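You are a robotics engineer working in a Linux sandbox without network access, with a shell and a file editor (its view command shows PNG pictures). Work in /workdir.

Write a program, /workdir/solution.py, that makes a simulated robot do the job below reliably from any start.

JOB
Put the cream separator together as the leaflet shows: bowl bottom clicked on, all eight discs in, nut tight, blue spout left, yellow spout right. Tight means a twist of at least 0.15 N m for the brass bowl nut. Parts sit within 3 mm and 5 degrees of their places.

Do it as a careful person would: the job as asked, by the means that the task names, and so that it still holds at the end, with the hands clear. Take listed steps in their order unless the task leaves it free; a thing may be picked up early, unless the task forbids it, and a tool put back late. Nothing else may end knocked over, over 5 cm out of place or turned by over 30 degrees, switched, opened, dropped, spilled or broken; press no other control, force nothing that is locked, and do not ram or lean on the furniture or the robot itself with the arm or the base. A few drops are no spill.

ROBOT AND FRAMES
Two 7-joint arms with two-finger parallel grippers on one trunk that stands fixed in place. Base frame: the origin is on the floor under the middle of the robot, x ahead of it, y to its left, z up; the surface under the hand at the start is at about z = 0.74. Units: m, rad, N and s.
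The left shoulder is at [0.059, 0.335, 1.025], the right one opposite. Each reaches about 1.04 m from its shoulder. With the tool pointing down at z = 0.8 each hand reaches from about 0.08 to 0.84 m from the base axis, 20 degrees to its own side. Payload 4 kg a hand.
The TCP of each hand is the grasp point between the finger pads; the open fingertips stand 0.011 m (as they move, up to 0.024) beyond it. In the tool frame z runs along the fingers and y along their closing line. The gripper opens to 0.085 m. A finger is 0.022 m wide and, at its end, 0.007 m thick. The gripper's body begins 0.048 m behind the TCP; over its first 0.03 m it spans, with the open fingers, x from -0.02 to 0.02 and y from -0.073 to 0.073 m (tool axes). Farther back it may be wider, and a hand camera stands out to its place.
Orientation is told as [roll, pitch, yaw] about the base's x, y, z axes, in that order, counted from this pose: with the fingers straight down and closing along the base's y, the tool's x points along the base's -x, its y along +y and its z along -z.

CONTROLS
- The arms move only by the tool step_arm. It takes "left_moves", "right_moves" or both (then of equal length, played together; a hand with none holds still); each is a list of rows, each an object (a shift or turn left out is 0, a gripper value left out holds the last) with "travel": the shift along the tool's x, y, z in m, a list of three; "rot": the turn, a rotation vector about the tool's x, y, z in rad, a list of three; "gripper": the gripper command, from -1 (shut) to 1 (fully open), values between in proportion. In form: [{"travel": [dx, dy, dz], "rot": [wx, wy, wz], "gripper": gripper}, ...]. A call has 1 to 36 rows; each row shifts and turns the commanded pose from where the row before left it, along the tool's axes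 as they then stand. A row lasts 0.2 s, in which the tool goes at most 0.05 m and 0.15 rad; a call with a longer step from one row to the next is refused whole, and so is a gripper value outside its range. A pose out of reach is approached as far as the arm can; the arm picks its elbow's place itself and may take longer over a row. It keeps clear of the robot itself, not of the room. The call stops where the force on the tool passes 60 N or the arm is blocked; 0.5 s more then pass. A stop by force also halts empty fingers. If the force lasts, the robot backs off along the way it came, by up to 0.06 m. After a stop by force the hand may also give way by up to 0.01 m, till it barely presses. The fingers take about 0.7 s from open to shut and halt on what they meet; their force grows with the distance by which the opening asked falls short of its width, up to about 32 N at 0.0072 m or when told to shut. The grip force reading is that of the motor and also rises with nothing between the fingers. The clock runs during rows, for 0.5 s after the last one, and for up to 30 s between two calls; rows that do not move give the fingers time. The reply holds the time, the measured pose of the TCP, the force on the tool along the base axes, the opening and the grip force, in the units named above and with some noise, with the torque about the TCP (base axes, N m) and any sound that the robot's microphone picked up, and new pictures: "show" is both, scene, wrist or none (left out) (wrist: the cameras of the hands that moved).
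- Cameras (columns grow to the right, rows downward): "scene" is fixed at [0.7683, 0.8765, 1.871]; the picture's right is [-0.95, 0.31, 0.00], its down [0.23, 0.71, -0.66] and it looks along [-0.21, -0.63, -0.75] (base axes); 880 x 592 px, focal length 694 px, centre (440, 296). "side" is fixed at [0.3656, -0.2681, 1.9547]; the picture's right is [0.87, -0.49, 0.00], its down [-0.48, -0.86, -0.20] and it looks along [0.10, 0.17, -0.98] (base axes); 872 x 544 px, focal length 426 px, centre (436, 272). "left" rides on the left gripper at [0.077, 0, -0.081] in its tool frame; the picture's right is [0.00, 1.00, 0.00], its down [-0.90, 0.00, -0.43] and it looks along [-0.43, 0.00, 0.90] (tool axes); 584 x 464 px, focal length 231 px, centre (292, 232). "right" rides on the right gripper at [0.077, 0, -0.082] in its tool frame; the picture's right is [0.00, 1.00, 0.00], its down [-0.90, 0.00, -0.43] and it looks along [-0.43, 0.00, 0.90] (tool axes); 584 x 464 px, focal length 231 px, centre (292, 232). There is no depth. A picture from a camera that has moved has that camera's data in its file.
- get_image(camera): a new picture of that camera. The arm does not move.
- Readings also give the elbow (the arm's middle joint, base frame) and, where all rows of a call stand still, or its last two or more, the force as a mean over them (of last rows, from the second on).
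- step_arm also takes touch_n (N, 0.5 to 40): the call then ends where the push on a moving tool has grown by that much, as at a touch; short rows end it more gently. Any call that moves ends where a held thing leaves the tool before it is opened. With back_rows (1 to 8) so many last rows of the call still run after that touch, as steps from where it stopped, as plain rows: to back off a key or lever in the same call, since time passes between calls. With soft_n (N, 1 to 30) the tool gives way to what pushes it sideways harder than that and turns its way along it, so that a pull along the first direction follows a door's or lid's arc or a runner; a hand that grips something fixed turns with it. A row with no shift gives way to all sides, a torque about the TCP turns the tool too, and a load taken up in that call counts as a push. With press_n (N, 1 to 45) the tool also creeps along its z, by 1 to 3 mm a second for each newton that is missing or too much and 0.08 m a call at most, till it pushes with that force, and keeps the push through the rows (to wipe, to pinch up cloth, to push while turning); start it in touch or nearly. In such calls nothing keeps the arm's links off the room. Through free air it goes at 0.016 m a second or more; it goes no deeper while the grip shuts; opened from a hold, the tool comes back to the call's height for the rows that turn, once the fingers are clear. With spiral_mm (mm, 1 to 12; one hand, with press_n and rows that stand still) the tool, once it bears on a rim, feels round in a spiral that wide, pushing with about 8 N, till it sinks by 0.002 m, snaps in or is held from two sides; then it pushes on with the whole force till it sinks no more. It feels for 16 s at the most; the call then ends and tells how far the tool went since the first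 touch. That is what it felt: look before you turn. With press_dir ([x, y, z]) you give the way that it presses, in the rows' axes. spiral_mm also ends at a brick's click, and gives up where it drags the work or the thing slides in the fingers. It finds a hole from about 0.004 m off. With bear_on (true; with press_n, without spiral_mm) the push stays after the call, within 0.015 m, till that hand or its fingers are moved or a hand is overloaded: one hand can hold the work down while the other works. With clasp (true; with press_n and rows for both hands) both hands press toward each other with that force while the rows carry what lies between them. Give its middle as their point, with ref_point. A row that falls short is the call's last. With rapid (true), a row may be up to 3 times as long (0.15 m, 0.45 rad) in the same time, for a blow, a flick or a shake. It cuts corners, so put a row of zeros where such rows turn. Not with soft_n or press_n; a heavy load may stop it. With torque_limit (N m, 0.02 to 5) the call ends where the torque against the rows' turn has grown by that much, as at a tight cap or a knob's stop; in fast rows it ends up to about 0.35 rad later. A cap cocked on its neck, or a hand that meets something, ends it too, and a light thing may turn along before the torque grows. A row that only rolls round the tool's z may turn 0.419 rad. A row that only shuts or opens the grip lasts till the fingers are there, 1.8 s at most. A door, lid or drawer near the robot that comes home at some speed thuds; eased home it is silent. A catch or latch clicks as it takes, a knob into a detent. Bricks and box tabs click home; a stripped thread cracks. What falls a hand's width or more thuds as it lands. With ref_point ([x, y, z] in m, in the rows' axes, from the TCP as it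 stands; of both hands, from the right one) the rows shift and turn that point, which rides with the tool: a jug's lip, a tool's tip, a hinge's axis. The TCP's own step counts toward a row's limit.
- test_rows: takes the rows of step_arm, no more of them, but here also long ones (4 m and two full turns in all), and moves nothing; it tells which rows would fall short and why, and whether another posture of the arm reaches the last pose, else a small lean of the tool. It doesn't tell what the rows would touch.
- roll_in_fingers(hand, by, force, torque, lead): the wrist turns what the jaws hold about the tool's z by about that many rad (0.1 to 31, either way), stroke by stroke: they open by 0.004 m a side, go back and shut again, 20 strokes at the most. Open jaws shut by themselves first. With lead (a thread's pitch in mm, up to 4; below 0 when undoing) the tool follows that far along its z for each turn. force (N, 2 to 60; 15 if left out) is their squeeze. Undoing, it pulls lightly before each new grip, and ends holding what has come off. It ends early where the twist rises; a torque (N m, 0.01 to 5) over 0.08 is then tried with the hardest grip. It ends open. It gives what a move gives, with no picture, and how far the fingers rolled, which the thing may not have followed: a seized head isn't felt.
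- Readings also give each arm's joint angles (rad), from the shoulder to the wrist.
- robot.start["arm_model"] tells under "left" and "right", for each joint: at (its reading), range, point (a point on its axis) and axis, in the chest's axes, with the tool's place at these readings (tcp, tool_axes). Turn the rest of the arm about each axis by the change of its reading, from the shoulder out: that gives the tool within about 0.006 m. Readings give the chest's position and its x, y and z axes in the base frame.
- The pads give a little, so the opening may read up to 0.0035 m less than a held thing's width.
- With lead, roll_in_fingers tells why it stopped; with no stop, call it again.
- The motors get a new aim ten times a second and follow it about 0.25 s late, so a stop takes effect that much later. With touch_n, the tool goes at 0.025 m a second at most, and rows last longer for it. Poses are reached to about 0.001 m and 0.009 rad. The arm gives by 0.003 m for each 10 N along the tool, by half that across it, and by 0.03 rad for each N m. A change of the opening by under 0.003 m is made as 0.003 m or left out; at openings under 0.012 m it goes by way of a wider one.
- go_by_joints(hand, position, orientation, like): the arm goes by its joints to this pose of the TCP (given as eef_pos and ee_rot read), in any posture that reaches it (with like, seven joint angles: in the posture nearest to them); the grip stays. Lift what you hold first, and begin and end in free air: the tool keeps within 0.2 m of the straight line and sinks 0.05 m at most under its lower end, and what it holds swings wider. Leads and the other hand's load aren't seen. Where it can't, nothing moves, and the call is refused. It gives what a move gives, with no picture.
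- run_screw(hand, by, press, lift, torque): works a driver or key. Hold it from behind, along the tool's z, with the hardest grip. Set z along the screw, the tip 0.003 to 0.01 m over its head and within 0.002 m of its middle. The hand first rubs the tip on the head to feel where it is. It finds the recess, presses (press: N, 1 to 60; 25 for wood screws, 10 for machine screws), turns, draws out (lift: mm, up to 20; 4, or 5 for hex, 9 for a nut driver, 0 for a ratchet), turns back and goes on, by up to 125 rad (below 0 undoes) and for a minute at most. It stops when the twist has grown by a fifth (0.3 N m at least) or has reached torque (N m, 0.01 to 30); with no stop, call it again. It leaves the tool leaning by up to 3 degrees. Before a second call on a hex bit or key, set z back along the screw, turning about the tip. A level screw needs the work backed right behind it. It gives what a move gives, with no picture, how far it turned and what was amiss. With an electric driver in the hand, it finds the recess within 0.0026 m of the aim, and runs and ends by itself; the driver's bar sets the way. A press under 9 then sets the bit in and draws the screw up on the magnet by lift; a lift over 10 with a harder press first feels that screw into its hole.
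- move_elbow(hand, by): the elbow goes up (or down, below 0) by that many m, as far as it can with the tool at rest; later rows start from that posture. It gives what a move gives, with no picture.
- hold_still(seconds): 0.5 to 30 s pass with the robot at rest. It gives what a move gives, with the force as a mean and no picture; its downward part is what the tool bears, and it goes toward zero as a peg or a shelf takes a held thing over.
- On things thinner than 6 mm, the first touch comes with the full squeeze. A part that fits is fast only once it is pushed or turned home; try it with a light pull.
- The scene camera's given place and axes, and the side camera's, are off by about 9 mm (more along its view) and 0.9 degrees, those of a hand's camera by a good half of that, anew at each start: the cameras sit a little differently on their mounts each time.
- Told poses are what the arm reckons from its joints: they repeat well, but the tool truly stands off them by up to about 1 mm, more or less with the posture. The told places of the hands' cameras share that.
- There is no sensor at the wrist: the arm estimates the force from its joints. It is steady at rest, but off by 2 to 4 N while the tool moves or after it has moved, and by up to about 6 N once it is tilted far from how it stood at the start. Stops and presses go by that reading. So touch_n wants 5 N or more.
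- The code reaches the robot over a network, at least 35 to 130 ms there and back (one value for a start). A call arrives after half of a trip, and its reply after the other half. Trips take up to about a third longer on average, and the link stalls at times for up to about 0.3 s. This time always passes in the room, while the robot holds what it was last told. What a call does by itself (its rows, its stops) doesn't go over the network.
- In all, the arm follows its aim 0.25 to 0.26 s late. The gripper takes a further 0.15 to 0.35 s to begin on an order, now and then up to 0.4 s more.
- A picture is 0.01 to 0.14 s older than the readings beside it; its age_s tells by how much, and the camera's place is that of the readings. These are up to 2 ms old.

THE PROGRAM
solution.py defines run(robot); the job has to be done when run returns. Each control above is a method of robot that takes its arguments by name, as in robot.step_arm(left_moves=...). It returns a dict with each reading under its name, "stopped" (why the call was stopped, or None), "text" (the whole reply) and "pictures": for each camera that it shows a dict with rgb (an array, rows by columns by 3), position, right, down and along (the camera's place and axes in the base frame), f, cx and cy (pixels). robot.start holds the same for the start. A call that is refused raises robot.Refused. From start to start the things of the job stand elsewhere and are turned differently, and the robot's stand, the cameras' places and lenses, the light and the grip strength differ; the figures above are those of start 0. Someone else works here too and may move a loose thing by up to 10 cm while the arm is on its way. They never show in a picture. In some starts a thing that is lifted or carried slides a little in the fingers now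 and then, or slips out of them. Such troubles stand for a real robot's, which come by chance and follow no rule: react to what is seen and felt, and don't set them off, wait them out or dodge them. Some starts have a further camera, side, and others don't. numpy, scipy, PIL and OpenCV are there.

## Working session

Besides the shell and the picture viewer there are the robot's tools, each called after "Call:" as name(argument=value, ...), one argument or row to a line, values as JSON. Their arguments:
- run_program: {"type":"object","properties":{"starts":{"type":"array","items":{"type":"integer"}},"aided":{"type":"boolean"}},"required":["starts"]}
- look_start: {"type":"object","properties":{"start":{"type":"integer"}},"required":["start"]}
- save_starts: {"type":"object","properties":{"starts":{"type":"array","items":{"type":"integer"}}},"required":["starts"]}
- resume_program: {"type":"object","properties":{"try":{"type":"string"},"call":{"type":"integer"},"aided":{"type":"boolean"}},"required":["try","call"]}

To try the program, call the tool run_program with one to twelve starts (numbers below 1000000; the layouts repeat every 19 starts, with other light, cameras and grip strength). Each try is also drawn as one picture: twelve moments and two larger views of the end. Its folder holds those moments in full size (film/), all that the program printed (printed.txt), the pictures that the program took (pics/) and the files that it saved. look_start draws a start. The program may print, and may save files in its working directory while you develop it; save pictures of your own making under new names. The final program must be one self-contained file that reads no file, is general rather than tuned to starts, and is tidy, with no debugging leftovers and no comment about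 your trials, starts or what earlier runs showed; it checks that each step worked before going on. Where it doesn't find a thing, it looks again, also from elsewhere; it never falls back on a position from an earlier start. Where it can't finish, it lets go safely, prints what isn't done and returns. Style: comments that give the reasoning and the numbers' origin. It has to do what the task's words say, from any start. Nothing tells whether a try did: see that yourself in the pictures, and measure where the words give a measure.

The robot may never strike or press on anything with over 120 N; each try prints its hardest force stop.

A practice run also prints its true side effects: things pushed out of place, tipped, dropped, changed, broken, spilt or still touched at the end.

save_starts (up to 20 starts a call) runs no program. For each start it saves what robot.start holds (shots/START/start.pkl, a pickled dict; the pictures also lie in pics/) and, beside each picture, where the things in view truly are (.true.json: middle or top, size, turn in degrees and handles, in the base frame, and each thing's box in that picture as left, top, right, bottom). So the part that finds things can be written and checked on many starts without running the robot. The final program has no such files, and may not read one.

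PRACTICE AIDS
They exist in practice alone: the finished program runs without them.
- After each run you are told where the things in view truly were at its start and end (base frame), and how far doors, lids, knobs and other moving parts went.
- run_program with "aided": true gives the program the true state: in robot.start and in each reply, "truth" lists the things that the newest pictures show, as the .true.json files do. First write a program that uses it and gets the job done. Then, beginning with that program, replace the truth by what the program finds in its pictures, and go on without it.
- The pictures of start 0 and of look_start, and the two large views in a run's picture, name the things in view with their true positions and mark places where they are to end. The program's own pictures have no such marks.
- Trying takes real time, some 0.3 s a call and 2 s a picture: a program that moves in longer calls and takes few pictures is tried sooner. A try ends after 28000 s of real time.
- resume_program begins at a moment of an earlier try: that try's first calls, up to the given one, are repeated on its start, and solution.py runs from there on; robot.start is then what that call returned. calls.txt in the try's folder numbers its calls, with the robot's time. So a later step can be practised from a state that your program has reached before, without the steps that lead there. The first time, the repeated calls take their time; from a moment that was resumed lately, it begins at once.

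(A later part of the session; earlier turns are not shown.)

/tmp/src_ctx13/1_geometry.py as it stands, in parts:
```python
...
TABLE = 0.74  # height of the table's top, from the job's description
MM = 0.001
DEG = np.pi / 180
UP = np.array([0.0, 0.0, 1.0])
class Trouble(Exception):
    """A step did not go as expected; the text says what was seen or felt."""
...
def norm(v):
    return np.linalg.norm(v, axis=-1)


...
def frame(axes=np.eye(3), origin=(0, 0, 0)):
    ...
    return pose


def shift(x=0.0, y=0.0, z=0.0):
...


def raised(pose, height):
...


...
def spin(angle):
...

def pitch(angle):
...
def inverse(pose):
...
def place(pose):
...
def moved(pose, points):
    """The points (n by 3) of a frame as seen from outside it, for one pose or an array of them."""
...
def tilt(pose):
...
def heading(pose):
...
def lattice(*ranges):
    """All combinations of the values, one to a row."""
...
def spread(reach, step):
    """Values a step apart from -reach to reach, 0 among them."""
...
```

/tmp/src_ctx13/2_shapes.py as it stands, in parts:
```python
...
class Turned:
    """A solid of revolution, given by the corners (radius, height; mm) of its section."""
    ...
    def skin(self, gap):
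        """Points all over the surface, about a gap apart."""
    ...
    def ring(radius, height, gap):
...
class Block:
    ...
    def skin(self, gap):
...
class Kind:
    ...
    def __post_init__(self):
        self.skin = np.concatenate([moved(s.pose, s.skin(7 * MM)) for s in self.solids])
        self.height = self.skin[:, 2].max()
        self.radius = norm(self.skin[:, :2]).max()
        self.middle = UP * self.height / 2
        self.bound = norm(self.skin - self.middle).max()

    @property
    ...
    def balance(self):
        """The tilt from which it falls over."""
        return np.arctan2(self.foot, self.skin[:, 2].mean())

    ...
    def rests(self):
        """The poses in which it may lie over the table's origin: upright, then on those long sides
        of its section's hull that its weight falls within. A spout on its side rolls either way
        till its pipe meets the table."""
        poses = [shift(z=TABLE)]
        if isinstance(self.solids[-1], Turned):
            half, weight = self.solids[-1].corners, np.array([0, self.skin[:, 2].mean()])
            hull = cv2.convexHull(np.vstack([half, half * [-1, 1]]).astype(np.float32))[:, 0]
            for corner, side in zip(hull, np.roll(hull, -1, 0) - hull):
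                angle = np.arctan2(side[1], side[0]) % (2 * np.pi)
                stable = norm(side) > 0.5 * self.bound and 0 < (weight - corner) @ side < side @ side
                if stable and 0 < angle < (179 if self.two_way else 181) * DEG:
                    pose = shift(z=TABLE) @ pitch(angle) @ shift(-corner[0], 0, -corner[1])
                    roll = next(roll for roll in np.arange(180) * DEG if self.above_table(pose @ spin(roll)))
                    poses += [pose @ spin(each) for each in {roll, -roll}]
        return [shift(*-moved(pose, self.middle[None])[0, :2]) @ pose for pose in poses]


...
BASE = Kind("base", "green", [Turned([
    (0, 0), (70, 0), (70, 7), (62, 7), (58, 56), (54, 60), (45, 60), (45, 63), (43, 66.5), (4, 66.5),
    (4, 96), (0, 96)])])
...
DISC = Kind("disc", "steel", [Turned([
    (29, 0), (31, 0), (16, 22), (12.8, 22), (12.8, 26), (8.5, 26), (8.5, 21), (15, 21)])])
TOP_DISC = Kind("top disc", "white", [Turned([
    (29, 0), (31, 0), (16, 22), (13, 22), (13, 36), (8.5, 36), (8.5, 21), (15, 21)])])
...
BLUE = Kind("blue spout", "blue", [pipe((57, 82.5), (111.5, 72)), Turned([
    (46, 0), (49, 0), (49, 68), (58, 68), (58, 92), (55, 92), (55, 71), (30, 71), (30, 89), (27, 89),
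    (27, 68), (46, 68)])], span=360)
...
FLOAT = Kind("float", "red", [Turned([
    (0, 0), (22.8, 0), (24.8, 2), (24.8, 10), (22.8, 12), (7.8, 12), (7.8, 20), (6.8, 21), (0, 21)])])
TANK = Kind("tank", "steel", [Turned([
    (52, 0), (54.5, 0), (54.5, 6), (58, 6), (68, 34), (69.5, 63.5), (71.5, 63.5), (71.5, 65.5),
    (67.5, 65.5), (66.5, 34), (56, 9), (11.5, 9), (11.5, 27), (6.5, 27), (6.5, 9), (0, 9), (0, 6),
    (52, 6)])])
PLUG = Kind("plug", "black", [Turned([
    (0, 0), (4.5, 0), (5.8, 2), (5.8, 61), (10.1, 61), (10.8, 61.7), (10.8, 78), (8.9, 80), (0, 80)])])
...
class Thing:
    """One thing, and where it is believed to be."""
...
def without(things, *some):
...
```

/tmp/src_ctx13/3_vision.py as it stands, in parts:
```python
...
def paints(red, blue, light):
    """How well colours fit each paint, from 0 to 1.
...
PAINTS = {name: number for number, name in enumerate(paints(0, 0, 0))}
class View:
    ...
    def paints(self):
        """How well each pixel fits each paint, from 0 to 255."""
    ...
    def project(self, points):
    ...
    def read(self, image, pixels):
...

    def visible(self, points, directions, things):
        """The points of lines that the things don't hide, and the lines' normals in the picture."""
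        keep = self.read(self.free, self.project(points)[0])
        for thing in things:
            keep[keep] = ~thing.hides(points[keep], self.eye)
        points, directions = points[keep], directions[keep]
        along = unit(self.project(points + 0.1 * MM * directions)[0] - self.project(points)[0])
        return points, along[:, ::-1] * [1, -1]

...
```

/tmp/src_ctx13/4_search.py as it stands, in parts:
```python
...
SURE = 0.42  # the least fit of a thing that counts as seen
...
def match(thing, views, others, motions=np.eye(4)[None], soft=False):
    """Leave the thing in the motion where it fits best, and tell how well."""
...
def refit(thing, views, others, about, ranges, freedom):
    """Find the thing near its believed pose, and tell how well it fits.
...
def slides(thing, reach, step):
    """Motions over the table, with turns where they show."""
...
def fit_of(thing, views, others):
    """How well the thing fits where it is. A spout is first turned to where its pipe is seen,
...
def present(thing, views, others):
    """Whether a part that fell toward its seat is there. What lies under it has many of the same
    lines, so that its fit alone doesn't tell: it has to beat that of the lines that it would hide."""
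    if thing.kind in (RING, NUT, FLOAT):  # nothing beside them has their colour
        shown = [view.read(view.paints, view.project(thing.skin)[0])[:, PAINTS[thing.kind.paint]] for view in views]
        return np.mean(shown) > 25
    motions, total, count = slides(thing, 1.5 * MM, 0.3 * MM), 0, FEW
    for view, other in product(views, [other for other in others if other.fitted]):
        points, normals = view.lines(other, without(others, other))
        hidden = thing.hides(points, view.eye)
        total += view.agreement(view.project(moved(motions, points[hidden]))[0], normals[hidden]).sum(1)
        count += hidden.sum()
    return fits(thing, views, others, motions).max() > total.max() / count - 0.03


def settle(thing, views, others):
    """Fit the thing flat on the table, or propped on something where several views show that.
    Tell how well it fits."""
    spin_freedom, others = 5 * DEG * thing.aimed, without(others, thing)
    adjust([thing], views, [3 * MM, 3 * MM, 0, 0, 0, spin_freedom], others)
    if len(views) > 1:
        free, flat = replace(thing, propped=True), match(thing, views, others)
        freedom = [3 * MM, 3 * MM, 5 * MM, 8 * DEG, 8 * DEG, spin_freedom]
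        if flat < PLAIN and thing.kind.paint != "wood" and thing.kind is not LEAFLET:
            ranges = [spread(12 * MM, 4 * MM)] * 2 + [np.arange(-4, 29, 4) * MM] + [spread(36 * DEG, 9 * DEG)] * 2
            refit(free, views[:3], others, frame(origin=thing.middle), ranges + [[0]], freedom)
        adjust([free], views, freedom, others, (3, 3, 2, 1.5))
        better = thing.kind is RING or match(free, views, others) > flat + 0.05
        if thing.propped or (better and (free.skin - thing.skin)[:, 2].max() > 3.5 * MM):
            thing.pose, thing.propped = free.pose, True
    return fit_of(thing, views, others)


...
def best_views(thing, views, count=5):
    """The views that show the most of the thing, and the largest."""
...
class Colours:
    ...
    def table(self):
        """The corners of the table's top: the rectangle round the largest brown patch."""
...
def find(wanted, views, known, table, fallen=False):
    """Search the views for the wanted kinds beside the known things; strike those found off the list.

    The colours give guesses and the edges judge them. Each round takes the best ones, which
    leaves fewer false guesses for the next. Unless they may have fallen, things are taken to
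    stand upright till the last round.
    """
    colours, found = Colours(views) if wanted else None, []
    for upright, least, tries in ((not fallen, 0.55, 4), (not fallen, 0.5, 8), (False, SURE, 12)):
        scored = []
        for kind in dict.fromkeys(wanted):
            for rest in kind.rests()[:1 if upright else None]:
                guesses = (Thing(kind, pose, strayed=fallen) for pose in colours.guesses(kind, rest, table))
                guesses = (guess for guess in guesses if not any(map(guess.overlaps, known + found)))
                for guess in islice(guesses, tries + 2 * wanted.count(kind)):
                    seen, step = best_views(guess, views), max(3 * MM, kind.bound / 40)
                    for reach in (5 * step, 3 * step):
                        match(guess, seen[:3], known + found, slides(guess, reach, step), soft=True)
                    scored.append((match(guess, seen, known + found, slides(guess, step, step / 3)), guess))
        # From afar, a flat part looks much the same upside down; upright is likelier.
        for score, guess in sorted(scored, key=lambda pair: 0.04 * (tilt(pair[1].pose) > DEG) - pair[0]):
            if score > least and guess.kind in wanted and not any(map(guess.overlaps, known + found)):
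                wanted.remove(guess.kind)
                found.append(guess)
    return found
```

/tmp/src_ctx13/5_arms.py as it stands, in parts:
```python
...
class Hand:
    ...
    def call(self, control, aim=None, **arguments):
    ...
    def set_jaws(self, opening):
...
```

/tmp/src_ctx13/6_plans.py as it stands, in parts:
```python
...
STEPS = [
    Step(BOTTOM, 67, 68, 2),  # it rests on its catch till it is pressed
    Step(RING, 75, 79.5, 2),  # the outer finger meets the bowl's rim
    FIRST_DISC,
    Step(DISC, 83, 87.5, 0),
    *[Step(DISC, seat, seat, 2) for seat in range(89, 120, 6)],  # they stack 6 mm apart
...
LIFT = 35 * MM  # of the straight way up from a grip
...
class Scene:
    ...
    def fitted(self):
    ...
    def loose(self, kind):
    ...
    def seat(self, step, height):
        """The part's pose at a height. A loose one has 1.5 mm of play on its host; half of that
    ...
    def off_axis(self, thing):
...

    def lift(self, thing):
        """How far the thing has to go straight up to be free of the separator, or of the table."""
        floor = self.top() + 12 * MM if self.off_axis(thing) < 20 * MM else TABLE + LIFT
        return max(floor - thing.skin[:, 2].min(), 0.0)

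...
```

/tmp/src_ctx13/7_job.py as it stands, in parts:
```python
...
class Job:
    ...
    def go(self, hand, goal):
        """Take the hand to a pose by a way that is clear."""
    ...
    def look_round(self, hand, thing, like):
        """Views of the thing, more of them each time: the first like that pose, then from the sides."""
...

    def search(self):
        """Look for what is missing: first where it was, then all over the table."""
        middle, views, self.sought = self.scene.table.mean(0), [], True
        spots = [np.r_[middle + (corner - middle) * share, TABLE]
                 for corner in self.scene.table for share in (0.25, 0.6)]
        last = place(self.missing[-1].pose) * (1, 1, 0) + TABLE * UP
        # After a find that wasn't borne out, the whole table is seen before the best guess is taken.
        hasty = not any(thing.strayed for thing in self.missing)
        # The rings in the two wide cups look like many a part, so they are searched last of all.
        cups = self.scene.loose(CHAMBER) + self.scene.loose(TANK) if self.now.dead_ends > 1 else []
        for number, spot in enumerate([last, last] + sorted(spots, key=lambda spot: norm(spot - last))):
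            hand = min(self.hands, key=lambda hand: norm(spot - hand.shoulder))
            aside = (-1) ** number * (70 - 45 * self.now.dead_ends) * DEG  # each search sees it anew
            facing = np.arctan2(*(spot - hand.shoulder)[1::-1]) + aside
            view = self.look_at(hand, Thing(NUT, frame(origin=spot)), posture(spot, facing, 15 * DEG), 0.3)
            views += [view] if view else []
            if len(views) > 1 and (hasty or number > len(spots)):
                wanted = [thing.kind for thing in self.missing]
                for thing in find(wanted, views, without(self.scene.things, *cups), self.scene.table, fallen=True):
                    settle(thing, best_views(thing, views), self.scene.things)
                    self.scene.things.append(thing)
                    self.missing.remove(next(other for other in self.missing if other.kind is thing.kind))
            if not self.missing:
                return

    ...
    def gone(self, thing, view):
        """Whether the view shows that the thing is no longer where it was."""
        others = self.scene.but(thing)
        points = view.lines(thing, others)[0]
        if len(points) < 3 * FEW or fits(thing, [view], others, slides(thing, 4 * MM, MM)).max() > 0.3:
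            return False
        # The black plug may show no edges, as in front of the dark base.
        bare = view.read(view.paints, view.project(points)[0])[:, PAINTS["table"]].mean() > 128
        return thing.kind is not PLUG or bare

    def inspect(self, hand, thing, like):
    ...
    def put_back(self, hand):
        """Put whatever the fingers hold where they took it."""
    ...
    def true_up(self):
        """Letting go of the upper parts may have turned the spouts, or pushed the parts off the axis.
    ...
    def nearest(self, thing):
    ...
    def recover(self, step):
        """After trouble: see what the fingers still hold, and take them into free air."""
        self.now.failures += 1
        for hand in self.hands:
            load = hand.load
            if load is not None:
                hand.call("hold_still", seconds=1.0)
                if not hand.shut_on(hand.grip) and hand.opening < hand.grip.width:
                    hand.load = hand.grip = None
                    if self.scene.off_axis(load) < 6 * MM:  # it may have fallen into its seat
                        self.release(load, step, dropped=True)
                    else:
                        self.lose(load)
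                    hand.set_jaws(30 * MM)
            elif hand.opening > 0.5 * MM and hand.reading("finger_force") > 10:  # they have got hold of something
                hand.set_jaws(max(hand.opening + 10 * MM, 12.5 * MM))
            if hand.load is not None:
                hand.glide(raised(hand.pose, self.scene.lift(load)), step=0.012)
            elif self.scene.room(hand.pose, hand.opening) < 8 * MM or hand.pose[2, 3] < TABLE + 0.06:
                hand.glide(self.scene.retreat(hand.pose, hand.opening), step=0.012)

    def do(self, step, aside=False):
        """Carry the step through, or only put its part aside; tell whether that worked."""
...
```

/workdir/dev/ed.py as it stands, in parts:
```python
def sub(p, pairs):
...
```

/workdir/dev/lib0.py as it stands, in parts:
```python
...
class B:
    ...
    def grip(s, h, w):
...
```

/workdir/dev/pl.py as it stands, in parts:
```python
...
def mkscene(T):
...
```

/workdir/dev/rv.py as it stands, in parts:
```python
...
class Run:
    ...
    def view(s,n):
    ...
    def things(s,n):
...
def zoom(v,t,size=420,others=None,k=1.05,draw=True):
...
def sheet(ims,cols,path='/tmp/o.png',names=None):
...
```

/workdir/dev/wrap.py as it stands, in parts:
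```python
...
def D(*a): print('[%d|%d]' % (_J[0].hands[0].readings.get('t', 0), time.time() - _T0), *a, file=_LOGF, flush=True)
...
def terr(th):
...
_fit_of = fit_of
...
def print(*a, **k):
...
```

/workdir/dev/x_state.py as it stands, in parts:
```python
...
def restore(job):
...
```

```bash
cd /workdir; cat > /tmp/e.py <<'E'
exec(open('/workdir/dev/ed.py').read())
sub('src/3_vision.py',[('''    def visible(self, points, directions, things):''','''    def shows(self, paint, points):
        """How well the colour in the place of each point fits the paint, from 0 to 1."""
        pixels, _ = self.project(points)
        return self.read(self.paints[..., PAINTS[paint]] * self.free, pixels) / 255

    def visible(self, points, directions, things):''')])
sub('src/4_search.py',[('''        shown = [view.read(view.paints, view.project(thing.skin)[0])[:, PAINTS[thing.kind.paint]] for view in views]
        return np.mean(shown) > 25
''','''        return np.mean([view.shows(thing.kind.paint, thing.skin) for view in views]) > 0.1
'''),
('''def settle(thing, views, others):''','''def perched(seated, views, others):
    """A part that fell on the separator and lies anyhow over its seat, if the views show one there.
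    For each way that its axis may point, its colour tells the place; its edges judge the best of these."""
    kind, step = seated.kind, 6 * MM
    spots = lattice(spread(54 * MM, step), spread(54 * MM, step), np.arange(0, kind.height / 2 + 30 * MM, step))
    spots = place(seated.pose) + spots[norm(spots[:, :2]) < 55 * MM]
    sample, guesses = np.random.default_rng(0).permutation(kind.skin)[:40] - kind.middle, []
    for tipped in np.arange(0, 181, 18) * DEG:
        for way in np.linspace(0, 2 * np.pi, int(20 * np.sin(tipped)) + 1, endpoint=False):
            turned = spin(way) @ pitch(tipped) @ spin(heading(seated.pose) - way)
            shares = np.mean([view.shows(kind.paint, spots[:, None] + moved(turned, sample)) for view in views], (0, 2))
            pose = frame(origin=spots[shares.argmax()]) @ turned @ shift(*-kind.middle)
            guesses.append((shares.max(), Thing(kind, pose, propped=True, strayed=True)))
    guesses = [guess for share, guess in sorted(guesses, key=lambda pair: -pair[0])[:10] if share > 0.4]
    ranges = [spread(step, step / 3)] * 3 + [spread(12 * DEG, 6 * DEG)] * 2 + [[0]]
    for guess in guesses * 2:  # each go takes it only so far
        refit(guess, views, others, guess.pose @ shift(*kind.middle), ranges, [3 * MM] * 3 + [8 * DEG] * 2 + [0])
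    fit, best = max(((fit_of(guess, views, others), guess) for guess in guesses), key=lambda pair: pair[0],
                    default=(0, None))
    return best if fit > SURE else None


def mistaken(thing, views):
    """Whether a standing disc is taken for the top disc, or the other way round. Their shapes are much
    alike; but over 0.8 of the top disc's cone reads as white, and at most 0.3 of a steel one."""
    if thing.kind not in (DISC, TOP_DISC) or tilt(thing.pose) > DEG:
        return False
    cone = [moved(thing.pose, each) for each in Turned.ring(24 * MM, 10.5 * MM, 5 * MM)]
    white = [view.shows("white", view.visible(*cone, [thing])[0]) for view in views]
    return (np.concatenate(white).mean() > 0.55) != (thing.kind is TOP_DISC)


def settle(thing, views, others):'''),
('''                    scored.append((match(guess, seen, known + found, slides(guess, step, step / 3)), guess))
''','''                    score = match(guess, seen, known + found, slides(guess, step, step / 3))
                    if score > least and not mistaken(guess, seen):
                        scored.append((score, guess))
'''),
('''            if score > least and guess.kind in wanted and not any''','''            if guess.kind in wanted and not any'''),
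('''        for score, guess in sorted(scored''','''        for _, guess in sorted(scored'''),
])
sub('src/6_plans.py',[('''    def lift(self, thing):
        """How far the thing has to go straight up to be free of the separator, or of the table."""
        floor = self.top() + 12 * MM if self.off_axis(thing) < 20 * MM else TABLE + LIFT
''','''    def lift(self, thing):
        """How far the thing has to go straight up to be free of the separator, or of the table."""
        floor = self.top() + 12 * MM if self.off_axis(thing) < BLUE.foot else TABLE + LIFT
''')])
sub('src/7_job.py',[('''    def search(self):
        """Look for what is missing: first where it was, then all over the table."""
        middle, views, self.sought = self.scene.table.mean(0), [], True
''','''    def search(self):
        """Look for what is missing. What was lost over the separator is first sought on it."""
        last, self.sought = self.missing[-1], True
        over = self.scene.off_axis(last) < BASE.radius and last.pose[2, 3] > TABLE + 2 * LIFT and not last.strayed
        for search in [self.search_separator] * int(over) + [self.search_table, self.search_separator]:
            if self.missing:
                search()

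    def search_separator(self):
        """Look on the separator for the part that is to go on next. A disc can rest there only in its seat."""
        step, top = self.to_do[0], max(self.scene.fitted(), key=lambda thing: thing.middle[2] + thing.kind.radius)
        lost = next((thing for thing in self.missing if thing.kind is step.kind is not DISC), None)
        if lost:
            hand = self.nearest(top)
            *_, views = self.look_round(hand, top, hand.pose)
            thing = perched(Thing(step.kind, self.scene.seat(step, step.seat)), views, self.scene.things)
            if thing:
                self.scene.things.append(thing)
                self.missing.remove(lost)

    def search_table(self):
        """Look first where the missing thing was, then all over the table."""
        middle, views = self.scene.table.mean(0), []
'''),
('''        bare = view.read(view.paints, view.project(points)[0])[:, PAINTS["table"]].mean() > 128
        return thing.kind is not PLUG or bare
''','''        return thing.kind is not PLUG or view.shows("table", points).mean() > 0.5
'''),
('''                    if self.scene.off_axis(load) < 6 * MM:  # it may have fallen into its seat''',
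 '''                    if self.scene.off_axis(load) < 20 * MM:  # it may have fallen into its seat'''),
('''            try:
                if hand.load is not None:
                    self.put_back(hand)
''','''            try:
                if self.to_do:
                    self.recover(self.to_do[0])
                if hand.load is not None:
                    self.put_back(hand)
'''),
])
E
python3 /tmp/e.py; cat > dev/t84.py <<'E'
exec(open('/workdir/dev/pl.py').read())
R=Run('039*151')
T=R.things(166); sc=mkscene(T); st=[s for s in STEPS if s.kind is FLOAT][0]
seated=Thing(FLOAT,sc.seat(st,st.seat))
for ns in ((166,167,168),(173,174,179),(195,207,181)):
    V=[R.view(n) for n in ns]; t0=time.time()
    f=perched(seated,V,T); print(ns,f and (f.middle*1000,tilt(f.pose)/DEG,fit_of(f,V,T)),time.time()-t0)
ims=[]
for n in range(166,len(R.L)):
    for t in R.things(n):
        if t.kind is FLOAT and n in(195,196,197,198,199,200): print(n,R.L[n]['by'],t.middle*1000)
for p in ((.8374,.5797,.74),(.5627,-.6082,.74)):
    t=Thing(FLOAT,frame(origin=p)); V=best_views(t,[R.view(n) for n in range(172,198)],3)
    ims+=[zoom(v,t,300,k=2.5) for v in V]
sheet(ims,3)
E
python3 dev/t84.py
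```

```text
(166, 167, 168) None 1.5071611404418945
(173, 174, 179) (array([637. ,  15.6, 927.6]), np.float64(177.23655427922236), np.float64(0.5547821911898526)) 13.791609048843384
(195, 207, 181) (array([642. ,  10.8, 933.6]), np.float64(155.97967328462505), np.float64(0.6884193143982819)) 15.908985614776611
198 look_at<look_round [ 562.7 -608.2  752.5]
199 look_at<look_round [ 564.5 -600.8  752.5]
200 look_at<look_round [ 564.1 -602.5  752.5]
```

View /tmp/o.png

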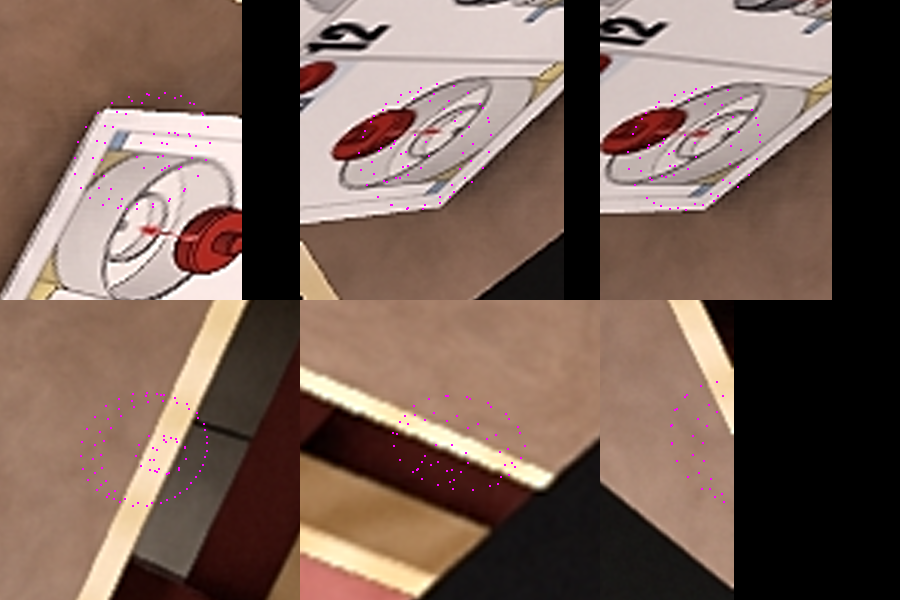

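```bash
cd /workdir; cat > /tmp/e.py <<'E'
exec(open('/workdir/dev/ed.py').read())
s=open('src/4_search.py').read()
a=s.index('def perched('); b=s.index('def mistaken(')
s=s[:a]+'''def perched(seated, views, others):
    """A part that fell on the separator and lies anyhow over its seat, if the views show one there.
    For each way that its axis may point, its colour tells the place. Its edges then judge the best of
    these, either way up."""
    kind, step = seated.kind, 6 * MM
    spots = lattice(spread(54 * MM, step), spread(54 * MM, step), np.arange(0, kind.height / 2 + 30 * MM, step))
    spots = place(seated.pose) + spots[norm(spots[:, :2]) < 55 * MM]
    sample, centred, scored = np.random.default_rng(0).permutation(kind.skin)[:40], shift(z=-kind.weight), []
    for tipped in np.arange(0, 181, 18) * DEG:
        for way in np.linspace(0, 2 * np.pi, int(20 * np.sin(tipped)) + 1, endpoint=False):
            turned = spin(way) @ pitch(tipped) @ spin(heading(seated.pose) - way)
            points = spots[:, None] + moved(turned @ centred, sample)
            shares = np.mean([view.shows(kind.paint, points) for view in views], (0, 2))
            scored.append((shares.max(), frame(origin=spots[shares.argmax()]) @ turned))
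    best, least = None, SURE
    ranges = [spread(step, step / 3)] * 3 + [spread(12 * DEG, 6 * DEG)] * 2 + [[0]]
    for (share, pose), flip in product(sorted(scored, key=lambda pair: -pair[0])[:5], (0, np.pi)):
        if share > 0.4:
            guess = Thing(kind, pose @ pitch(flip) @ centred, propped=True, strayed=True)
            for _ in range(2):  # each go takes it only so far
                refit(guess, views, others, guess.pose @ inverse(centred), ranges, [3 * MM] * 3 + [8 * DEG] * 2 + [0])
            fit = fit_of(guess, views, others)
            if fit > least:
                best, least = guess, fit
    return best


'''+s[b:]
open('src/4_search.py','w').write(s)
sub('src/2_shapes.py',[('''        self.middle = UP * self.height / 2
''','''        self.middle = UP * self.height / 2
        self.weight = self.skin[:, 2].mean()  # the height of its centre of gravity, roughly
'''),
('np.arctan2(self.foot, self.skin[:, 2].mean())','np.arctan2(self.foot, self.weight)'),
('np.array([0, self.skin[:, 2].mean()])','np.array([0, self.weight])')])
E
python3 /tmp/e.py; python3 dev/t84.py | head -3; python3 dev/states.py '039*151:166' '039*151:164'
cat > dev/x33.py <<'E'

def assemble(job):
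    restore(job); job.axes = [job.scene.base.pose]
    D('to do', [s.kind.name for s in job.to_do])
    for t in job.scene.loose(FLOAT): job.scene.things.remove(t)
    job.missing = [Thing(FLOAT, job.scene.seat(STEPS[-3], 230))]
    drops = {FLOAT: [(.022, .01)], PLUG: [(0.0, -.026), (.012, .03), (-.004, .005)]}
    _insert = Job.insert
    def insert(s, hand, leg, step):
        if drops.get(step.kind):
            s.go(hand, shift(*drops[step.kind].pop(0)) @ raised(leg.end, leg.hover))
            D('DROP'); hand.set_jaws(hand.grip.gap); hand.call('hold_still', seconds=1.0); hand.set_jaws(0)
            raise Trouble('dropped for practice')
        return _insert(s, hand, leg, step)
    Job.insert = insert
    while job.to_do:
        if not job.do(job.to_do[0]):
            if job.to_do[0].kind is FLOAT: job.missing = []; job.scene.things = without(job.scene.things, *job.scene.loose(FLOAT)); D('FLOAT FAILED')
            else: raise Trouble('no')
        job.to_do.pop(0)
    job.true_up(); D('doubts', job.doubts)
Job.assemble = assemble
_perched = perched
def perched(s, v, o):
    r = _perched(s, v, o); D('  PERCHED', [x.n for x in v], r and (r.middle / MM, round(tilt(r.pose) / DEG), '%.2f' % _fit_of(r, v, o), terr(r))); return r
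E
dev/build.sh dev "dev/x_state.py dev/x33.py"
```

```text
(166, 167, 168) None 1.2305693626403809
(173, 174, 179) (array([634.7,  14.3, 923.2]), np.float64(171.37171033804742), np.float64(0.5368501864946805)) 13.268675804138184
(195, 207, 181) (array([639.5,  14.5, 942.7]), np.float64(20.772040775906433), np.float64(0.7753521801831128)) 16.958680629730225
039_start151 call 775 1223.2 look_at<search right ['disc', 'hood'] held []
039_start151 call 761 1200.1 take<bring right ['disc', 'hood'] held []
```

```bash
cd /workdir; cat > /tmp/e.py <<'E'
exec(open('/workdir/dev/ed.py').read())
sub('src/4_search.py',[('''            if fit > least:
                best, least = guess, fit
''','''            if fit > least and guess.skin[:, 2].min() > seated.pose[2, 3] - step:
                best, least = guess, fit
''')])
E
python3 /tmp/e.py; dev/build.sh dev "dev/x_state.py dev/x33.py"
```

```text
(no output)
```

Call:
resume_program(
  try="039_start151",
  call=775,
  aided=true,
)

```text
start 151: the program ran to its end; ended at 2645 s after 803 calls; force stops 0; side effects: none; picture: runs/040_start151/film.png
truly, at the start (base frame, m): red rubber ring middle [0.665, 0.502, 0.742], turned 60.0 degrees; separator disc middle [0.435, 0.138, 0.753], turned -39.0 degrees; separator disc middle [0.443, 0.249, 0.753], turned -95.0 degrees; separator disc middle [0.448, 0.331, 0.753], turned -94.0 degrees; separator disc middle [0.458, 0.425, 0.753], turned 130.0 degrees; separator disc middle [0.527, 0.115, 0.753], turned 91.0 degrees; separator disc middle [0.56, 0.237, 0.753], turned -95.0 degrees; separator disc middle [0.542, 0.322, 0.753], turned -102.0 degrees; separator disc middle [0.561, 0.428, 0.753], turned -92.0 degrees; white top disc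 middle [0.675, 0.31, 0.758], turned -71.0 degrees; separator bowl hood middle [0.775, 0.044, 0.784], turned -175.0 degrees; blue skim spout middle [0.488, -0.188, 0.786], turned -80.0 degrees; yellow cream spout middle [0.526, -0.381, 0.756], turned 32.0 degrees; white float chamber middle [0.86, -0.167, 0.76], turned -171.0 degrees; red float middle [0.699, -0.191, 0.75], turned 105.0 degrees; steel milk tank middle [0.78, -0.44, 0.773], turned 12.0 degrees
truly, at the end (base frame, m): red rubber ring middle [0.638, 0.02, 0.817], turned 43.0 degrees; separator disc middle [0.638, 0.02, 0.842], turned -84.0 degrees; separator disc middle [0.639, 0.019, 0.848], turned -110.0 degrees; separator disc middle [0.638, 0.02, 0.859], turned -110.0 degrees; separator disc middle [0.638, 0.019, 0.871], turned 109.0 degrees; separator disc middle [0.638, 0.019, 0.83], turned 84.0 degrees; separator disc middle [0.638, 0.02, 0.836], turned -114.0 degrees; separator disc middle [0.638, 0.02, 0.853], turned -117.0 degrees; separator disc middle [0.639, 0.02, 0.865], turned -106.0 degrees; white top disc middle [0.638, 0.02, 0.882], turned -83.0 degrees; separator bowl hood middle [0.638, 0.019, 0.864], turned -175.0 degrees; blue skim spout middle [0.636, 0.046, 0.846], turned -89.0 degrees; yellow cream spout middle [0.637, -0.008, 0.902], turned -86.0 degrees; white float chamber middle [0.634, 0.019, 0.932], turned -143.0 degrees; red float middle [0.665, 0.03, 0.943], turned -86.0 degrees; steel milk tank middle [0.634, 0.019, 0.981], turned 26.0 degrees
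float: the fingers shut to 0 mm, which isn't the float
float: the fingers shut to 55 mm, which isn't the float
float: the fingers shut to 56 mm, which isn't the float
float: the fingers shut to 36 mm, which isn't the float
float: the fingers shut to 56 mm, which isn't the float
float: the fingers shut to 57 mm, which isn't the float
float: the fingers shut to 56 mm, which isn't the float
float: the fingers shut to 56 mm, which isn't the float
float: the fingers shut to 56 mm, which isn't the float
float: the fingers shut to 56 mm, which isn't the float
float: the fingers shut to 56 mm, which isn't the float
float: stopped in row 1 (left hand): the held thing left the tool; the commanded pose is now the measured one
float: stopped in row 1 (left hand): the held thing left the tool; the commanded pose is now the measured one
float: stopped in row 22 (left hand): the held thing left the tool; the commanded pose is now the measured one
float: dropped for practice
float: the fingers shut to 54 mm, which isn't the float
float: the fingers shut to 54 mm, which isn't the float
float: no way is found to pick up the float
plug: dropped for practice
plug: dropped for practice
plug: no way is found to pick up the plug
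plug: no way is found to pick up the plug
plug: no way is found to pick up the plug
plug: no way is found to pick up the plug
plug: no way is found to pick up the plug
Gave up: no. Not done: plug
```

```bash
cd /workdir; d=$(ls -d runs/040*); grep -v "lower\|host" $d/dev.txt | cut -c1-200 | head -120
```

```text
[1223|3792] to do ['float', 'tank', 'plug']
[1233|3830]   PERCHED [0, 1, 2] (array([637. ,  15.7, 934. ]), 161, '0.70', 'err [-3.   0.7 -8. ] tilt 161.4/21')
[1233|3830]   FOUND [('float', array([637. ,  15.7, 934. ]), 161, True)]
[1252|3864] FLOAT left c9.5 (0.637,0.021,0.952 f123 l25) (0.548,-0.208,0.770 f-45 l62)  STOP tilt 161>77>0
[1266|3896]   inspect v4 0.80 err [ 1.4 -3.4 -7.9] tilt 158.5/21 PROPPED
[1276|3914] FLOAT right c9.0 (0.641,0.006,0.951 f-74 l29) (0.545,-0.195,0.770 f45 l62)  STOP tilt 158>67>0
[1292|3940]   UNFOLD right [ 1.4 -0.   2.   1.7  0.   1.5  0.6]
[1297|3949]   inspect v6 0.81 err [ 0.9 -3.2 -8.1] tilt 159.8/21 PROPPED
[1314|4006] !! float: the fingers shut to 0 mm, which isn't the float
[1314|4019] FLOAT right c8.6 (0.641,0.006,0.951 f-75 l30) (0.545,-0.195,0.770 f45 l62)  STOP tilt 159>67>0
[1325|4034]   inspect v9 0.74 err [-0.1 -0.2 -6.1] tilt 174.0/0 PROPPED
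[1333|4053] FLOAT left c23.9 (0.637,0.026,0.948 f-92 l14) (0.531,-0.191,0.766 f-45 l49)  STOP tilt 173>150>150
[1341|4068]   inspect v11 0.83 err [-0.5  0.4 -6.7] tilt 172.5/0 PROPPED
[1360|4145] !! float: the fingers shut to 55 mm, which isn't the float
[1360|4151] FLOAT left c24.3 (0.636,0.026,0.947 f-62 l12) (0.531,-0.191,0.766 f-45 l49)  STOP tilt 172>150>150
[1368|4162]   inspect v14 0.77 err [ 1.4  1.8 -2.1] tilt 172.4/0 PROPPED
[1368|4174] FLOAT left c8.7 (0.636,0.030,0.950 f103 l33) (0.548,-0.208,0.770 f-45 l62)  STOP tilt 172>77>0
[1386|4196]   inspect v16 0.72 err [-1.3  0.5 -7.5] tilt 174.6/0 PROPPED
[1386|4204] FLOAT left c24.5 (0.632,0.020,0.947 f-17 l5) (0.473,-0.133,0.769 f-45 l29)  STOP tilt 174>150>150
[1398|4219]   inspect v18 0.75 err [-0.4 -0.4 -6. ] tilt 173.9/0 PROPPED
[1413|4253] !! float: the fingers shut to 56 mm, which isn't the float
[1413|4262] FLOAT left c23.8 (0.633,0.020,0.948 f-32 l6) (0.473,-0.133,0.769 f-45 l29)  STOP tilt 173>150>150
[1421|4270]   inspect v21 0.81 err [ 0.6 -0.4 -2.6] tilt 172.7/0 PROPPED
[1421|4280] FLOAT left c23.3 (0.633,0.021,0.952 f-91 l7) (0.473,-0.133,0.769 f-45 l29)  STOP tilt 172>150>150
[1432|4292]   inspect v23 0.86 err [ 0.7 -0.7 -2.4] tilt 174.2/0 PROPPED
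[1450|4487] !! float: the fingers shut to 36 mm, which isn't the float
[1450|4499] FLOAT left c23.5 (0.634,0.019,0.952 f-62 l5) (0.473,-0.133,0.769 f-45 l29)  STOP tilt 174>150>150
[1459|4511]   inspect v26 0.85 err [ 0.5 -1.4 -5. ] tilt 178.9/0 PROPPED
[1459|4523] FLOAT left c23.9 (0.636,0.020,0.948 f-17 l19) (0.531,-0.191,0.766 f-45 l49)  STOP tilt 178>150>150
[1468|4536]   inspect v28 0.85 err [ 0.9 -0.7 -2.2] tilt 178.1/0 PROPPED
[1480|4576] !! float: the fingers shut to 56 mm, which isn't the float
[1480|4586] FLOAT left c23.7 (0.636,0.019,0.951 f-2 l20) (0.531,-0.191,0.766 f-45 l49)  STOP tilt 178>150>150
[1489|4600]   inspect v31 0.78 err [-0.2 -0.  -3.7] tilt 176.4/0 PROPPED
[1502|4650] !! float: the fingers shut to 57 mm, which isn't the float
[1510|4668] FLOAT right c23.7 (0.635,0.018,0.949 f12 l22) (0.485,-0.140,0.771 f0 l9)  STOP tilt 176>150>150
[1518|4685]   inspect v34 0.86 err [-0.6  0.7 -3.5] tilt 177.5/0 PROPPED
[1531|4728] !! float: the fingers shut to 56 mm, which isn't the float
[1531|4739] FLOAT right c23.9 (0.633,0.018,0.948 f12 l32) (0.482,-0.140,0.771 f0 l0)  STOP tilt 177>150>150
[1540|4751]   inspect v37 0.84 err [-1.3 -0.2 -3.3] tilt 178.3/0 PROPPED
[1556|4812] !! float: the fingers shut to 56 mm, which isn't the float
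[1556|4823] FLOAT right c23.7 (0.632,0.018,0.949 f12 l31) (0.482,-0.140,0.771 f0 l0)  STOP tilt 178>150>150
[1565|4836]   inspect v40 0.83 err [-2.2 -1.  -2.5] tilt 178.3/0 PROPPED
[1579|4883] !! float: the fingers shut to 56 mm, which isn't the float
[1579|4895] FLOAT right c9.2 (0.641,0.011,0.949 f-77 l38) (0.548,-0.192,0.770 f45 l62)  STOP tilt 178>77>0
[1592|4911]   inspect v43 0.75 err [-0.4 -0.9 -6.9] tilt 176.8/0 PROPPED
[1600|4926] FLOAT left c24.1 (0.641,0.021,0.947 f12 l3) (0.473,-0.133,0.769 f-45 l29)  STOP tilt 176>150>150
[1607|4939]   inspect v45 0.83 err [ 0.1 -0.4 -6.1] tilt 175.7/0 PROPPED
[1619|4975] !! float: the fingers shut to 56 mm, which isn't the float
[1619|4982] FLOAT left c24.1 (0.639,0.021,0.948 f13 l9) (0.532,-0.192,0.768 f-45 l39)  STOP tilt 175>150>150
[1627|4992]   inspect v48 0.82 err [ 0.1  0.1 -5.6] tilt 175.4/0 PROPPED
[1639|5020] !! float: the fingers shut to 56 mm, which isn't the float
[1639|5028] FLOAT left c24.0 (0.639,0.021,0.948 f28 l9) (0.532,-0.192,0.768 f-45 l39)  STOP tilt 175>150>150
[1647|5036]   inspect v51 0.83 err [ 0.2  0.7 -5.1] tilt 175.3/0 PROPPED
[1658|5068]      ['stopped in row 1 (left hand): the held thing left the tool; the commanded pose is now the measured one']
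[1658|5068] !! float: stopped in row 1 (left hand): the held thing left the tool; the commanded pose is now the measured one
[1661|5089] FLOAT left c23.9 (0.638,0.022,0.949 f28 l10) (0.532,-0.192,0.768 f-45 l39)  STOP tilt 175>150>150
[1668|5098]   inspect v54 0.83 err [ 0.4  0.5 -5.6] tilt 173.2/0 PROPPED
[1680|5145]      ['stopped in row 1 (left hand): the held thing left the tool; the commanded pose is now the measured one']
[1680|5145] !! float: stopped in row 1 (left hand): the held thing left the tool; the commanded pose is now the measured one
[1683|5168] FLOAT left c24.2 (0.640,0.023,0.948 f27 l6) (0.473,-0.133,0.769 f-45 l29)  STOP tilt 173>150>150
[1690|5177]   inspect v57 0.76 err [ 0.6  1.8 -6.2] tilt 170.3/0 PROPPED
[1706|5265]   fingers 0.68 v59 err [ 0.6 -1.3 -6.5] tilt 168.3/10 op 15.7 chg [-2.7  0.3 18. ] 3.9
[1706|5268]   held left c22.0 (0.640,0.024,0.990 f28 l9) (0.558,0.240,0.785 f0 l25)  STOP tilt 168>150>150
[1712|5283]   fingers 0.67 v60 err [-1.6  0.2 -6.8] tilt 152.3/26 op 15.7 chg [0.4 0.1 0.2] 2.0
[1724|5316]   set down
[1730|5332] FLOAT right c7.0 (0.537,0.240,0.770 f180 l20) (0.545,-0.195,0.770 f45 l62)  STOP tilt 150>67>0
[1753|5382]   inspect v63 0.69 err [-0.9  1.6 -6.1] tilt 168.0/0 PROPPED
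[1763|5406] FLOAT left c6.3 (0.544,0.245,0.762 f61 l18) (0.547,-0.207,0.768 f-45 l72) TIGHT STOP tilt 168>77>0
[1769|5422]   inspect v65 0.70 err [ 0.9  0.7 -6. ] tilt 169.0/0 PROPPED
[1781|5449]   fingers 0.65 v67 err [ 2.2  3.  -6.2] tilt 179.5/0 op 49.9 chg [2.4 0.2 0.7] 10.9
[1781|5452]   held left c22.0 (0.546,0.244,0.805 f61 l19) (0.474,-0.134,0.771 f-44 l10)  STOP tilt 179>150>150
[1787|5466]      ['heard: thud', 'stopped in row 22 (left hand): the held thing left the tool; the commanded pose is now the measured one']
[1787|5466] !! float: stopped in row 22 (left hand): the held thing left the tool; the commanded pose is now the measured one
[1802|5501]   FOUND [('float', array([ 498. , -121.8,  750.5]), 0, False)]
[1807|5511] FLOAT left c0.3 (0.498,-0.122,0.780 f-30 l14) (0.636,0.020,0.964 f-14 l14)  seat
[1814|5528]   inspect v71 0.67 err [-0.4 -0.7  0.5] tilt 0.0/0 
[1826|5555]   fingers 0.63 v73 err [ 0.2 -0.3  0.4] tilt 0.2/0 op 15.7 chg [ 0.1  0.2 -0.2] 0.1
[1826|5557]   held left c0.3 (0.498,-0.122,0.815 f-29 l15) (0.636,0.020,0.964 f-30 l15)  seat
[1835|5582] DROP
[1839|5591] !! float: dropped for practice
[1850|5625]   PERCHED [74, 75, 76] (array([663.9,  30.8, 932.9]), 173, '0.80', 'err [ -1.1  -0.2 -11.1] tilt 173.3/13')
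[1850|5625]   FOUND [('float', array([663.9,  30.8, 932.9]), 173, True)]
[1850|5648] FLOAT left c8.2 (0.662,0.042,0.947 f108 l50) (0.545,-0.205,0.770 f-45 l62)  STOP tilt 173>67>0
[1878|5677]   inspect v78 0.76 err [-1.7 -0.4 -9.3] tilt 168.5/13 PROPPED
[1904|5778] !! float: the fingers shut to 54 mm, which isn't the float
[1906|5791] FLOAT left c8.9 (0.663,0.043,0.948 f110 l52) (0.545,-0.205,0.770 f-45 l62)  STOP tilt 168>67>0
[1920|5816]   inspect v81 0.78 err [-1.4 -1.3 -8.9] tilt 167.0/14 PROPPED
[1943|5894] !! float: the fingers shut to 54 mm, which isn't the float
[1944|5899]   NOWAY
[1944|5899]   MADE ROOM False
[1944|5899] !! float: no way is found to pick up the float
[1944|5899] FLOAT FAILED
[1952|5916]   CANNOT right (0.719,-0.475,0.914 f-59 l4) (0.602,-0.041,1.015 f-30 l4) right hand would fall short: row 29, 30 (row 29: joint 1 at its end (1 is at the shoulder); short by 0.02 m and 0.0
[1952|5920]   CANNOT right (0.730,-0.390,0.914 f45 l4) (0.567,0.019,1.015 f89 l4) right hand would fall short: row 28, 29, 30, 31 (row 28: joint 1 at its end (1 is at the shoulder); short by 0.027 m a
[1952|5923]   CANNOT right (0.757,-0.506,0.914 f-15 l15) (0.633,-0.050,1.015 f0 l15) right hand would fall short: row 32 (row 32: joint 1 at its end (1 is at the shoulder); short by 0.011 m and 0.0 ra
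[1952|5926]   CANNOT right (0.775,-0.370,0.914 f0 l15) (0.585,0.066,1.015 f45 l15) right hand would fall short: row 30, 31, 32, 33 (row 30: joint 1 at its end (1 is at the shoulder); short by 0.026 m 
[1952|5927] TANK right c0.6 (0.772,-0.509,0.807 f-1 l30) (0.648,-0.050,1.013 f13 l30)  seat
[1956|5933]   inspect v83 0.72 err [-0.7  0.1 -0.3] tilt 0.0/0 
[1965|5948]   UNFOLD right [-0.4  0.   0.2  1.6 -0.   1.5  0.6]
[1977|5975]   fingers 0.82 v85 err [-0.6  0.6 -1. ] tilt 2.4/2 op 2.9 chg [-1.6 -0.  -2.3] 3.8
[1977|5977]   held right c0.6 (0.772,-0.509,0.842 f-1 l30) (0.646,-0.048,1.015 f11 l30)  seat
[1986|6005]   fingers 0.73 v86 err [-0.7  0.6 -0.3] tilt 0.8/1 op 2.9 chg [ 0.1  0.2 -0.3] 0.5
[1991|6031]   fingers 0.75 v87 err [-0.9  0.4 -0.8] tilt 1.3/1 op 2.9 chg [ 1.1 -0.4 -1. ] 0.9
[1996|6053]   check1 0.71 v88 off [0.1 1.1 1. ] axis [0.1 1.1] tilt 1.3  seat err [-0.3 -0.1 -2.2] tilt 0.0/2
[1999|6060]   check2 0.74 v89 off [0.5 1.1 1.1] axis [0.5 1.1] tilt 0.8  seat err [-0.3 -0.1 -2.2] tilt 0.0/2
[2003|6068] PLUG left c0.4 (0.476,0.180,0.827 f0 l15) (0.630,0.022,1.042 f-30 l14)  seat
[2009|6085]   inspect v91 0.75 no truth 
[2022|6118]   fingers 0.59 v93 no truth op 21.8 chg [-0.1 -0.2 -0.1] 0.6
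[2022|6119]   held left c0.4 (0.476,0.180,0.862 f0 l14) (0.630,0.022,1.042 f-30 l15)  seat
[2030|6142] DROP
[2034|6157] !! plug: dropped for practice
[2046|6198]   PERCHED [94, 95, 96] None
[2136|6398]   PERCHED [104, 105, 106] (array([634.3,  -7.4, 966.8]), 88, '0.54', 'no truth')
[2136|6398]   FOUND [('plug', array([634.3,  -7.4, 966.8]), 88, True)]
[2136|6421] PLUG left c4.7 (0.617,-0.008,0.987 f25 l18) (0.483,0.200,0.770 f0 l4)  STOP tilt 87>85>85
[2157|6436]   inspect v108 0.45 no truth PROPPED
[2157|6443] PLUG left c5.8 (0.616,-0.008,0.985 f24 l20) (0.483,0.200,0.770 f0 l4)  STOP tilt 83>85>85
[2166|6459]   inspect v110 0.44 no truth PROPPED
[2180|6512]   fingers 0.63 v112 no truth op 12.2 chg [ 0.3  0.3 -0. ] 6.0
[2180|6515]   held left c3.5 (0.616,-0.008,1.052 f24 l20) (0.483,0.198,0.770 f0 l7)  STOP tilt 83>85>85
```

```bash
cd /workdir; d=$(ls -d runs/040*); grep -v "lower\|host" $d/dev.txt | cut -c1-170 | tail -n +121 | head -60; cat > dev/t85.py <<'E'
exec(open('/workdir/dev/pl.py').read())
R=Run('040*151')
for n,r in enumerate(R.L):
    if n>=90 and 'search_sep' in r['by'] or (n>=90 and 'look_round' in r['by']): print(n,r['by'][-10:],r['side'][0],[(t['centre'],t.get('tilt')) for t in r['truth'] if 'plug' in t['name']],end='; ')
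ims=[];names=[]
tank=[t for t in R.things(94) if t.kind is TANK][0]
for n in (94,95,96,104,105,106):
    ims.append(zoom(R.view(n),tank,300,k=1.1,draw=False)); names.append(n)
sheet(ims,3,names=names)
E
python3 dev/t85.py
```

```text
[2186|6530]   fingers 0.62 v113 no truth op 12.2 chg [ 0.  -0.1 -0. ] 0.1
[2196|6557]   set down
[2196|6558] PLUG left c1.2 (0.538,0.200,0.767 f0 l25) (0.620,0.023,1.034 f-14 l59)  seat
[2202|6575]   inspect v115 0.44 no truth 
[2202|6577] PLUG left c1.2 (0.538,0.200,0.767 f3 l25) (0.620,0.023,1.034 f-14 l59)  seat
[2211|6598]   inspect v117 0.63 no truth PROPPED
[2211|6599] PLUG left c2.4 (0.531,0.202,0.768 f-1 l8) (0.622,0.031,1.027 f-45 l85)  seat
[2218|6614]   inspect v119 0.58 no truth PROPPED
[2234|6648]   fingers 0.63 v121 no truth op 21.8 chg [-0.   0.   0.1] 0.5
[2234|6650]   held left c2.3 (0.531,0.202,0.803 f-1 l8) (0.622,0.031,1.027 f-44 l84)  seat
[2234|6650]   NOLOW
[2241|6669] DROP
[2245|6702] !! plug: dropped for practice
[2258|6746]   PERCHED [122, 123, 124] None
[2343|6951]   PERCHED [132, 133, 134] (array([622. ,  50.3, 966. ]), 87, '0.53', 'no truth')
[2343|6951]   FOUND [('plug', array([622. ,  50.3, 966. ]), 87, True)]
[2343|6955]   NOWAY
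[2343|6955]   MADE ROOM False
[2343|6955] !! plug: no way is found to pick up the plug
[2405|7092]   PERCHED [142, 143, 144] (array([621.8,  50.2, 966.1]), 87, '0.54', 'no truth')
[2405|7092]   FOUND [('plug', array([621.8,  50.2, 966.1]), 87, True)]
[2405|7096]   NOWAY
[2405|7096]   MADE ROOM False
[2405|7096] !! plug: no way is found to pick up the plug
[2468|7233]   PERCHED [152, 153, 154] (array([622.2,  50.4, 964.4]), 88, '0.58', 'no truth')
[2468|7233]   FOUND [('plug', array([622.2,  50.4, 964.4]), 88, True)]
[2468|7237]   NOWAY
[2468|7237]   MADE ROOM False
[2468|7237] !! plug: no way is found to pick up the plug
[2540|7378]   PERCHED [162, 163, 164] (array([622.5,  50.6, 963.6]), 89, '0.56', 'no truth')
[2540|7378]   FOUND [('plug', array([622.5,  50.6, 963.6]), 89, True)]
[2540|7383]   NOWAY
[2540|7383]   MADE ROOM False
[2540|7383] !! plug: no way is found to pick up the plug
[2622|7558]   PERCHED [172, 173, 174] (array([622.1,  50.3, 965. ]), 88, '0.56', 'no truth')
[2622|7558]   FOUND [('plug', array([622.1,  50.3, 965. ]), 88, True)]
[2622|7562]   NOWAY
[2622|7562]   MADE ROOM False
[2622|7562] !! plug: no way is found to pick up the plug
[2622|7562] !! Gave up: no. Not done: plug
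[2644|7605] END peak MB 183 cpu 330
90 look_round l []; 91 look_round l []; 94 look_round l []; 95 look_round l []; 96 look_round l []; 104 look_round l []; 105 look_round l []; 106 look_round l []; 107 look_round l []; 108 look_round l []; 109 look_round l []; 110 look_round l []; 114 look_round l []; 115 look_round l []; 116 look_round l []; 117 look_round l []; 118 look_round l []; 119 look_round l []; 122 look_round l []; 123 look_round l []; 124 look_round l []; 132 look_round r []; 133 look_round r []; 134 look_round r []; 142 look_round r []; 143 look_round r []; 144 look_round r []; 152 look_round r []; 153 look_round r []; 154 look_round r []; 162 look_round r []; 163 look_round r []; 164 look_round r []; 172 look_round r []; 173 look_round r []; 174 look_round r []; 
```

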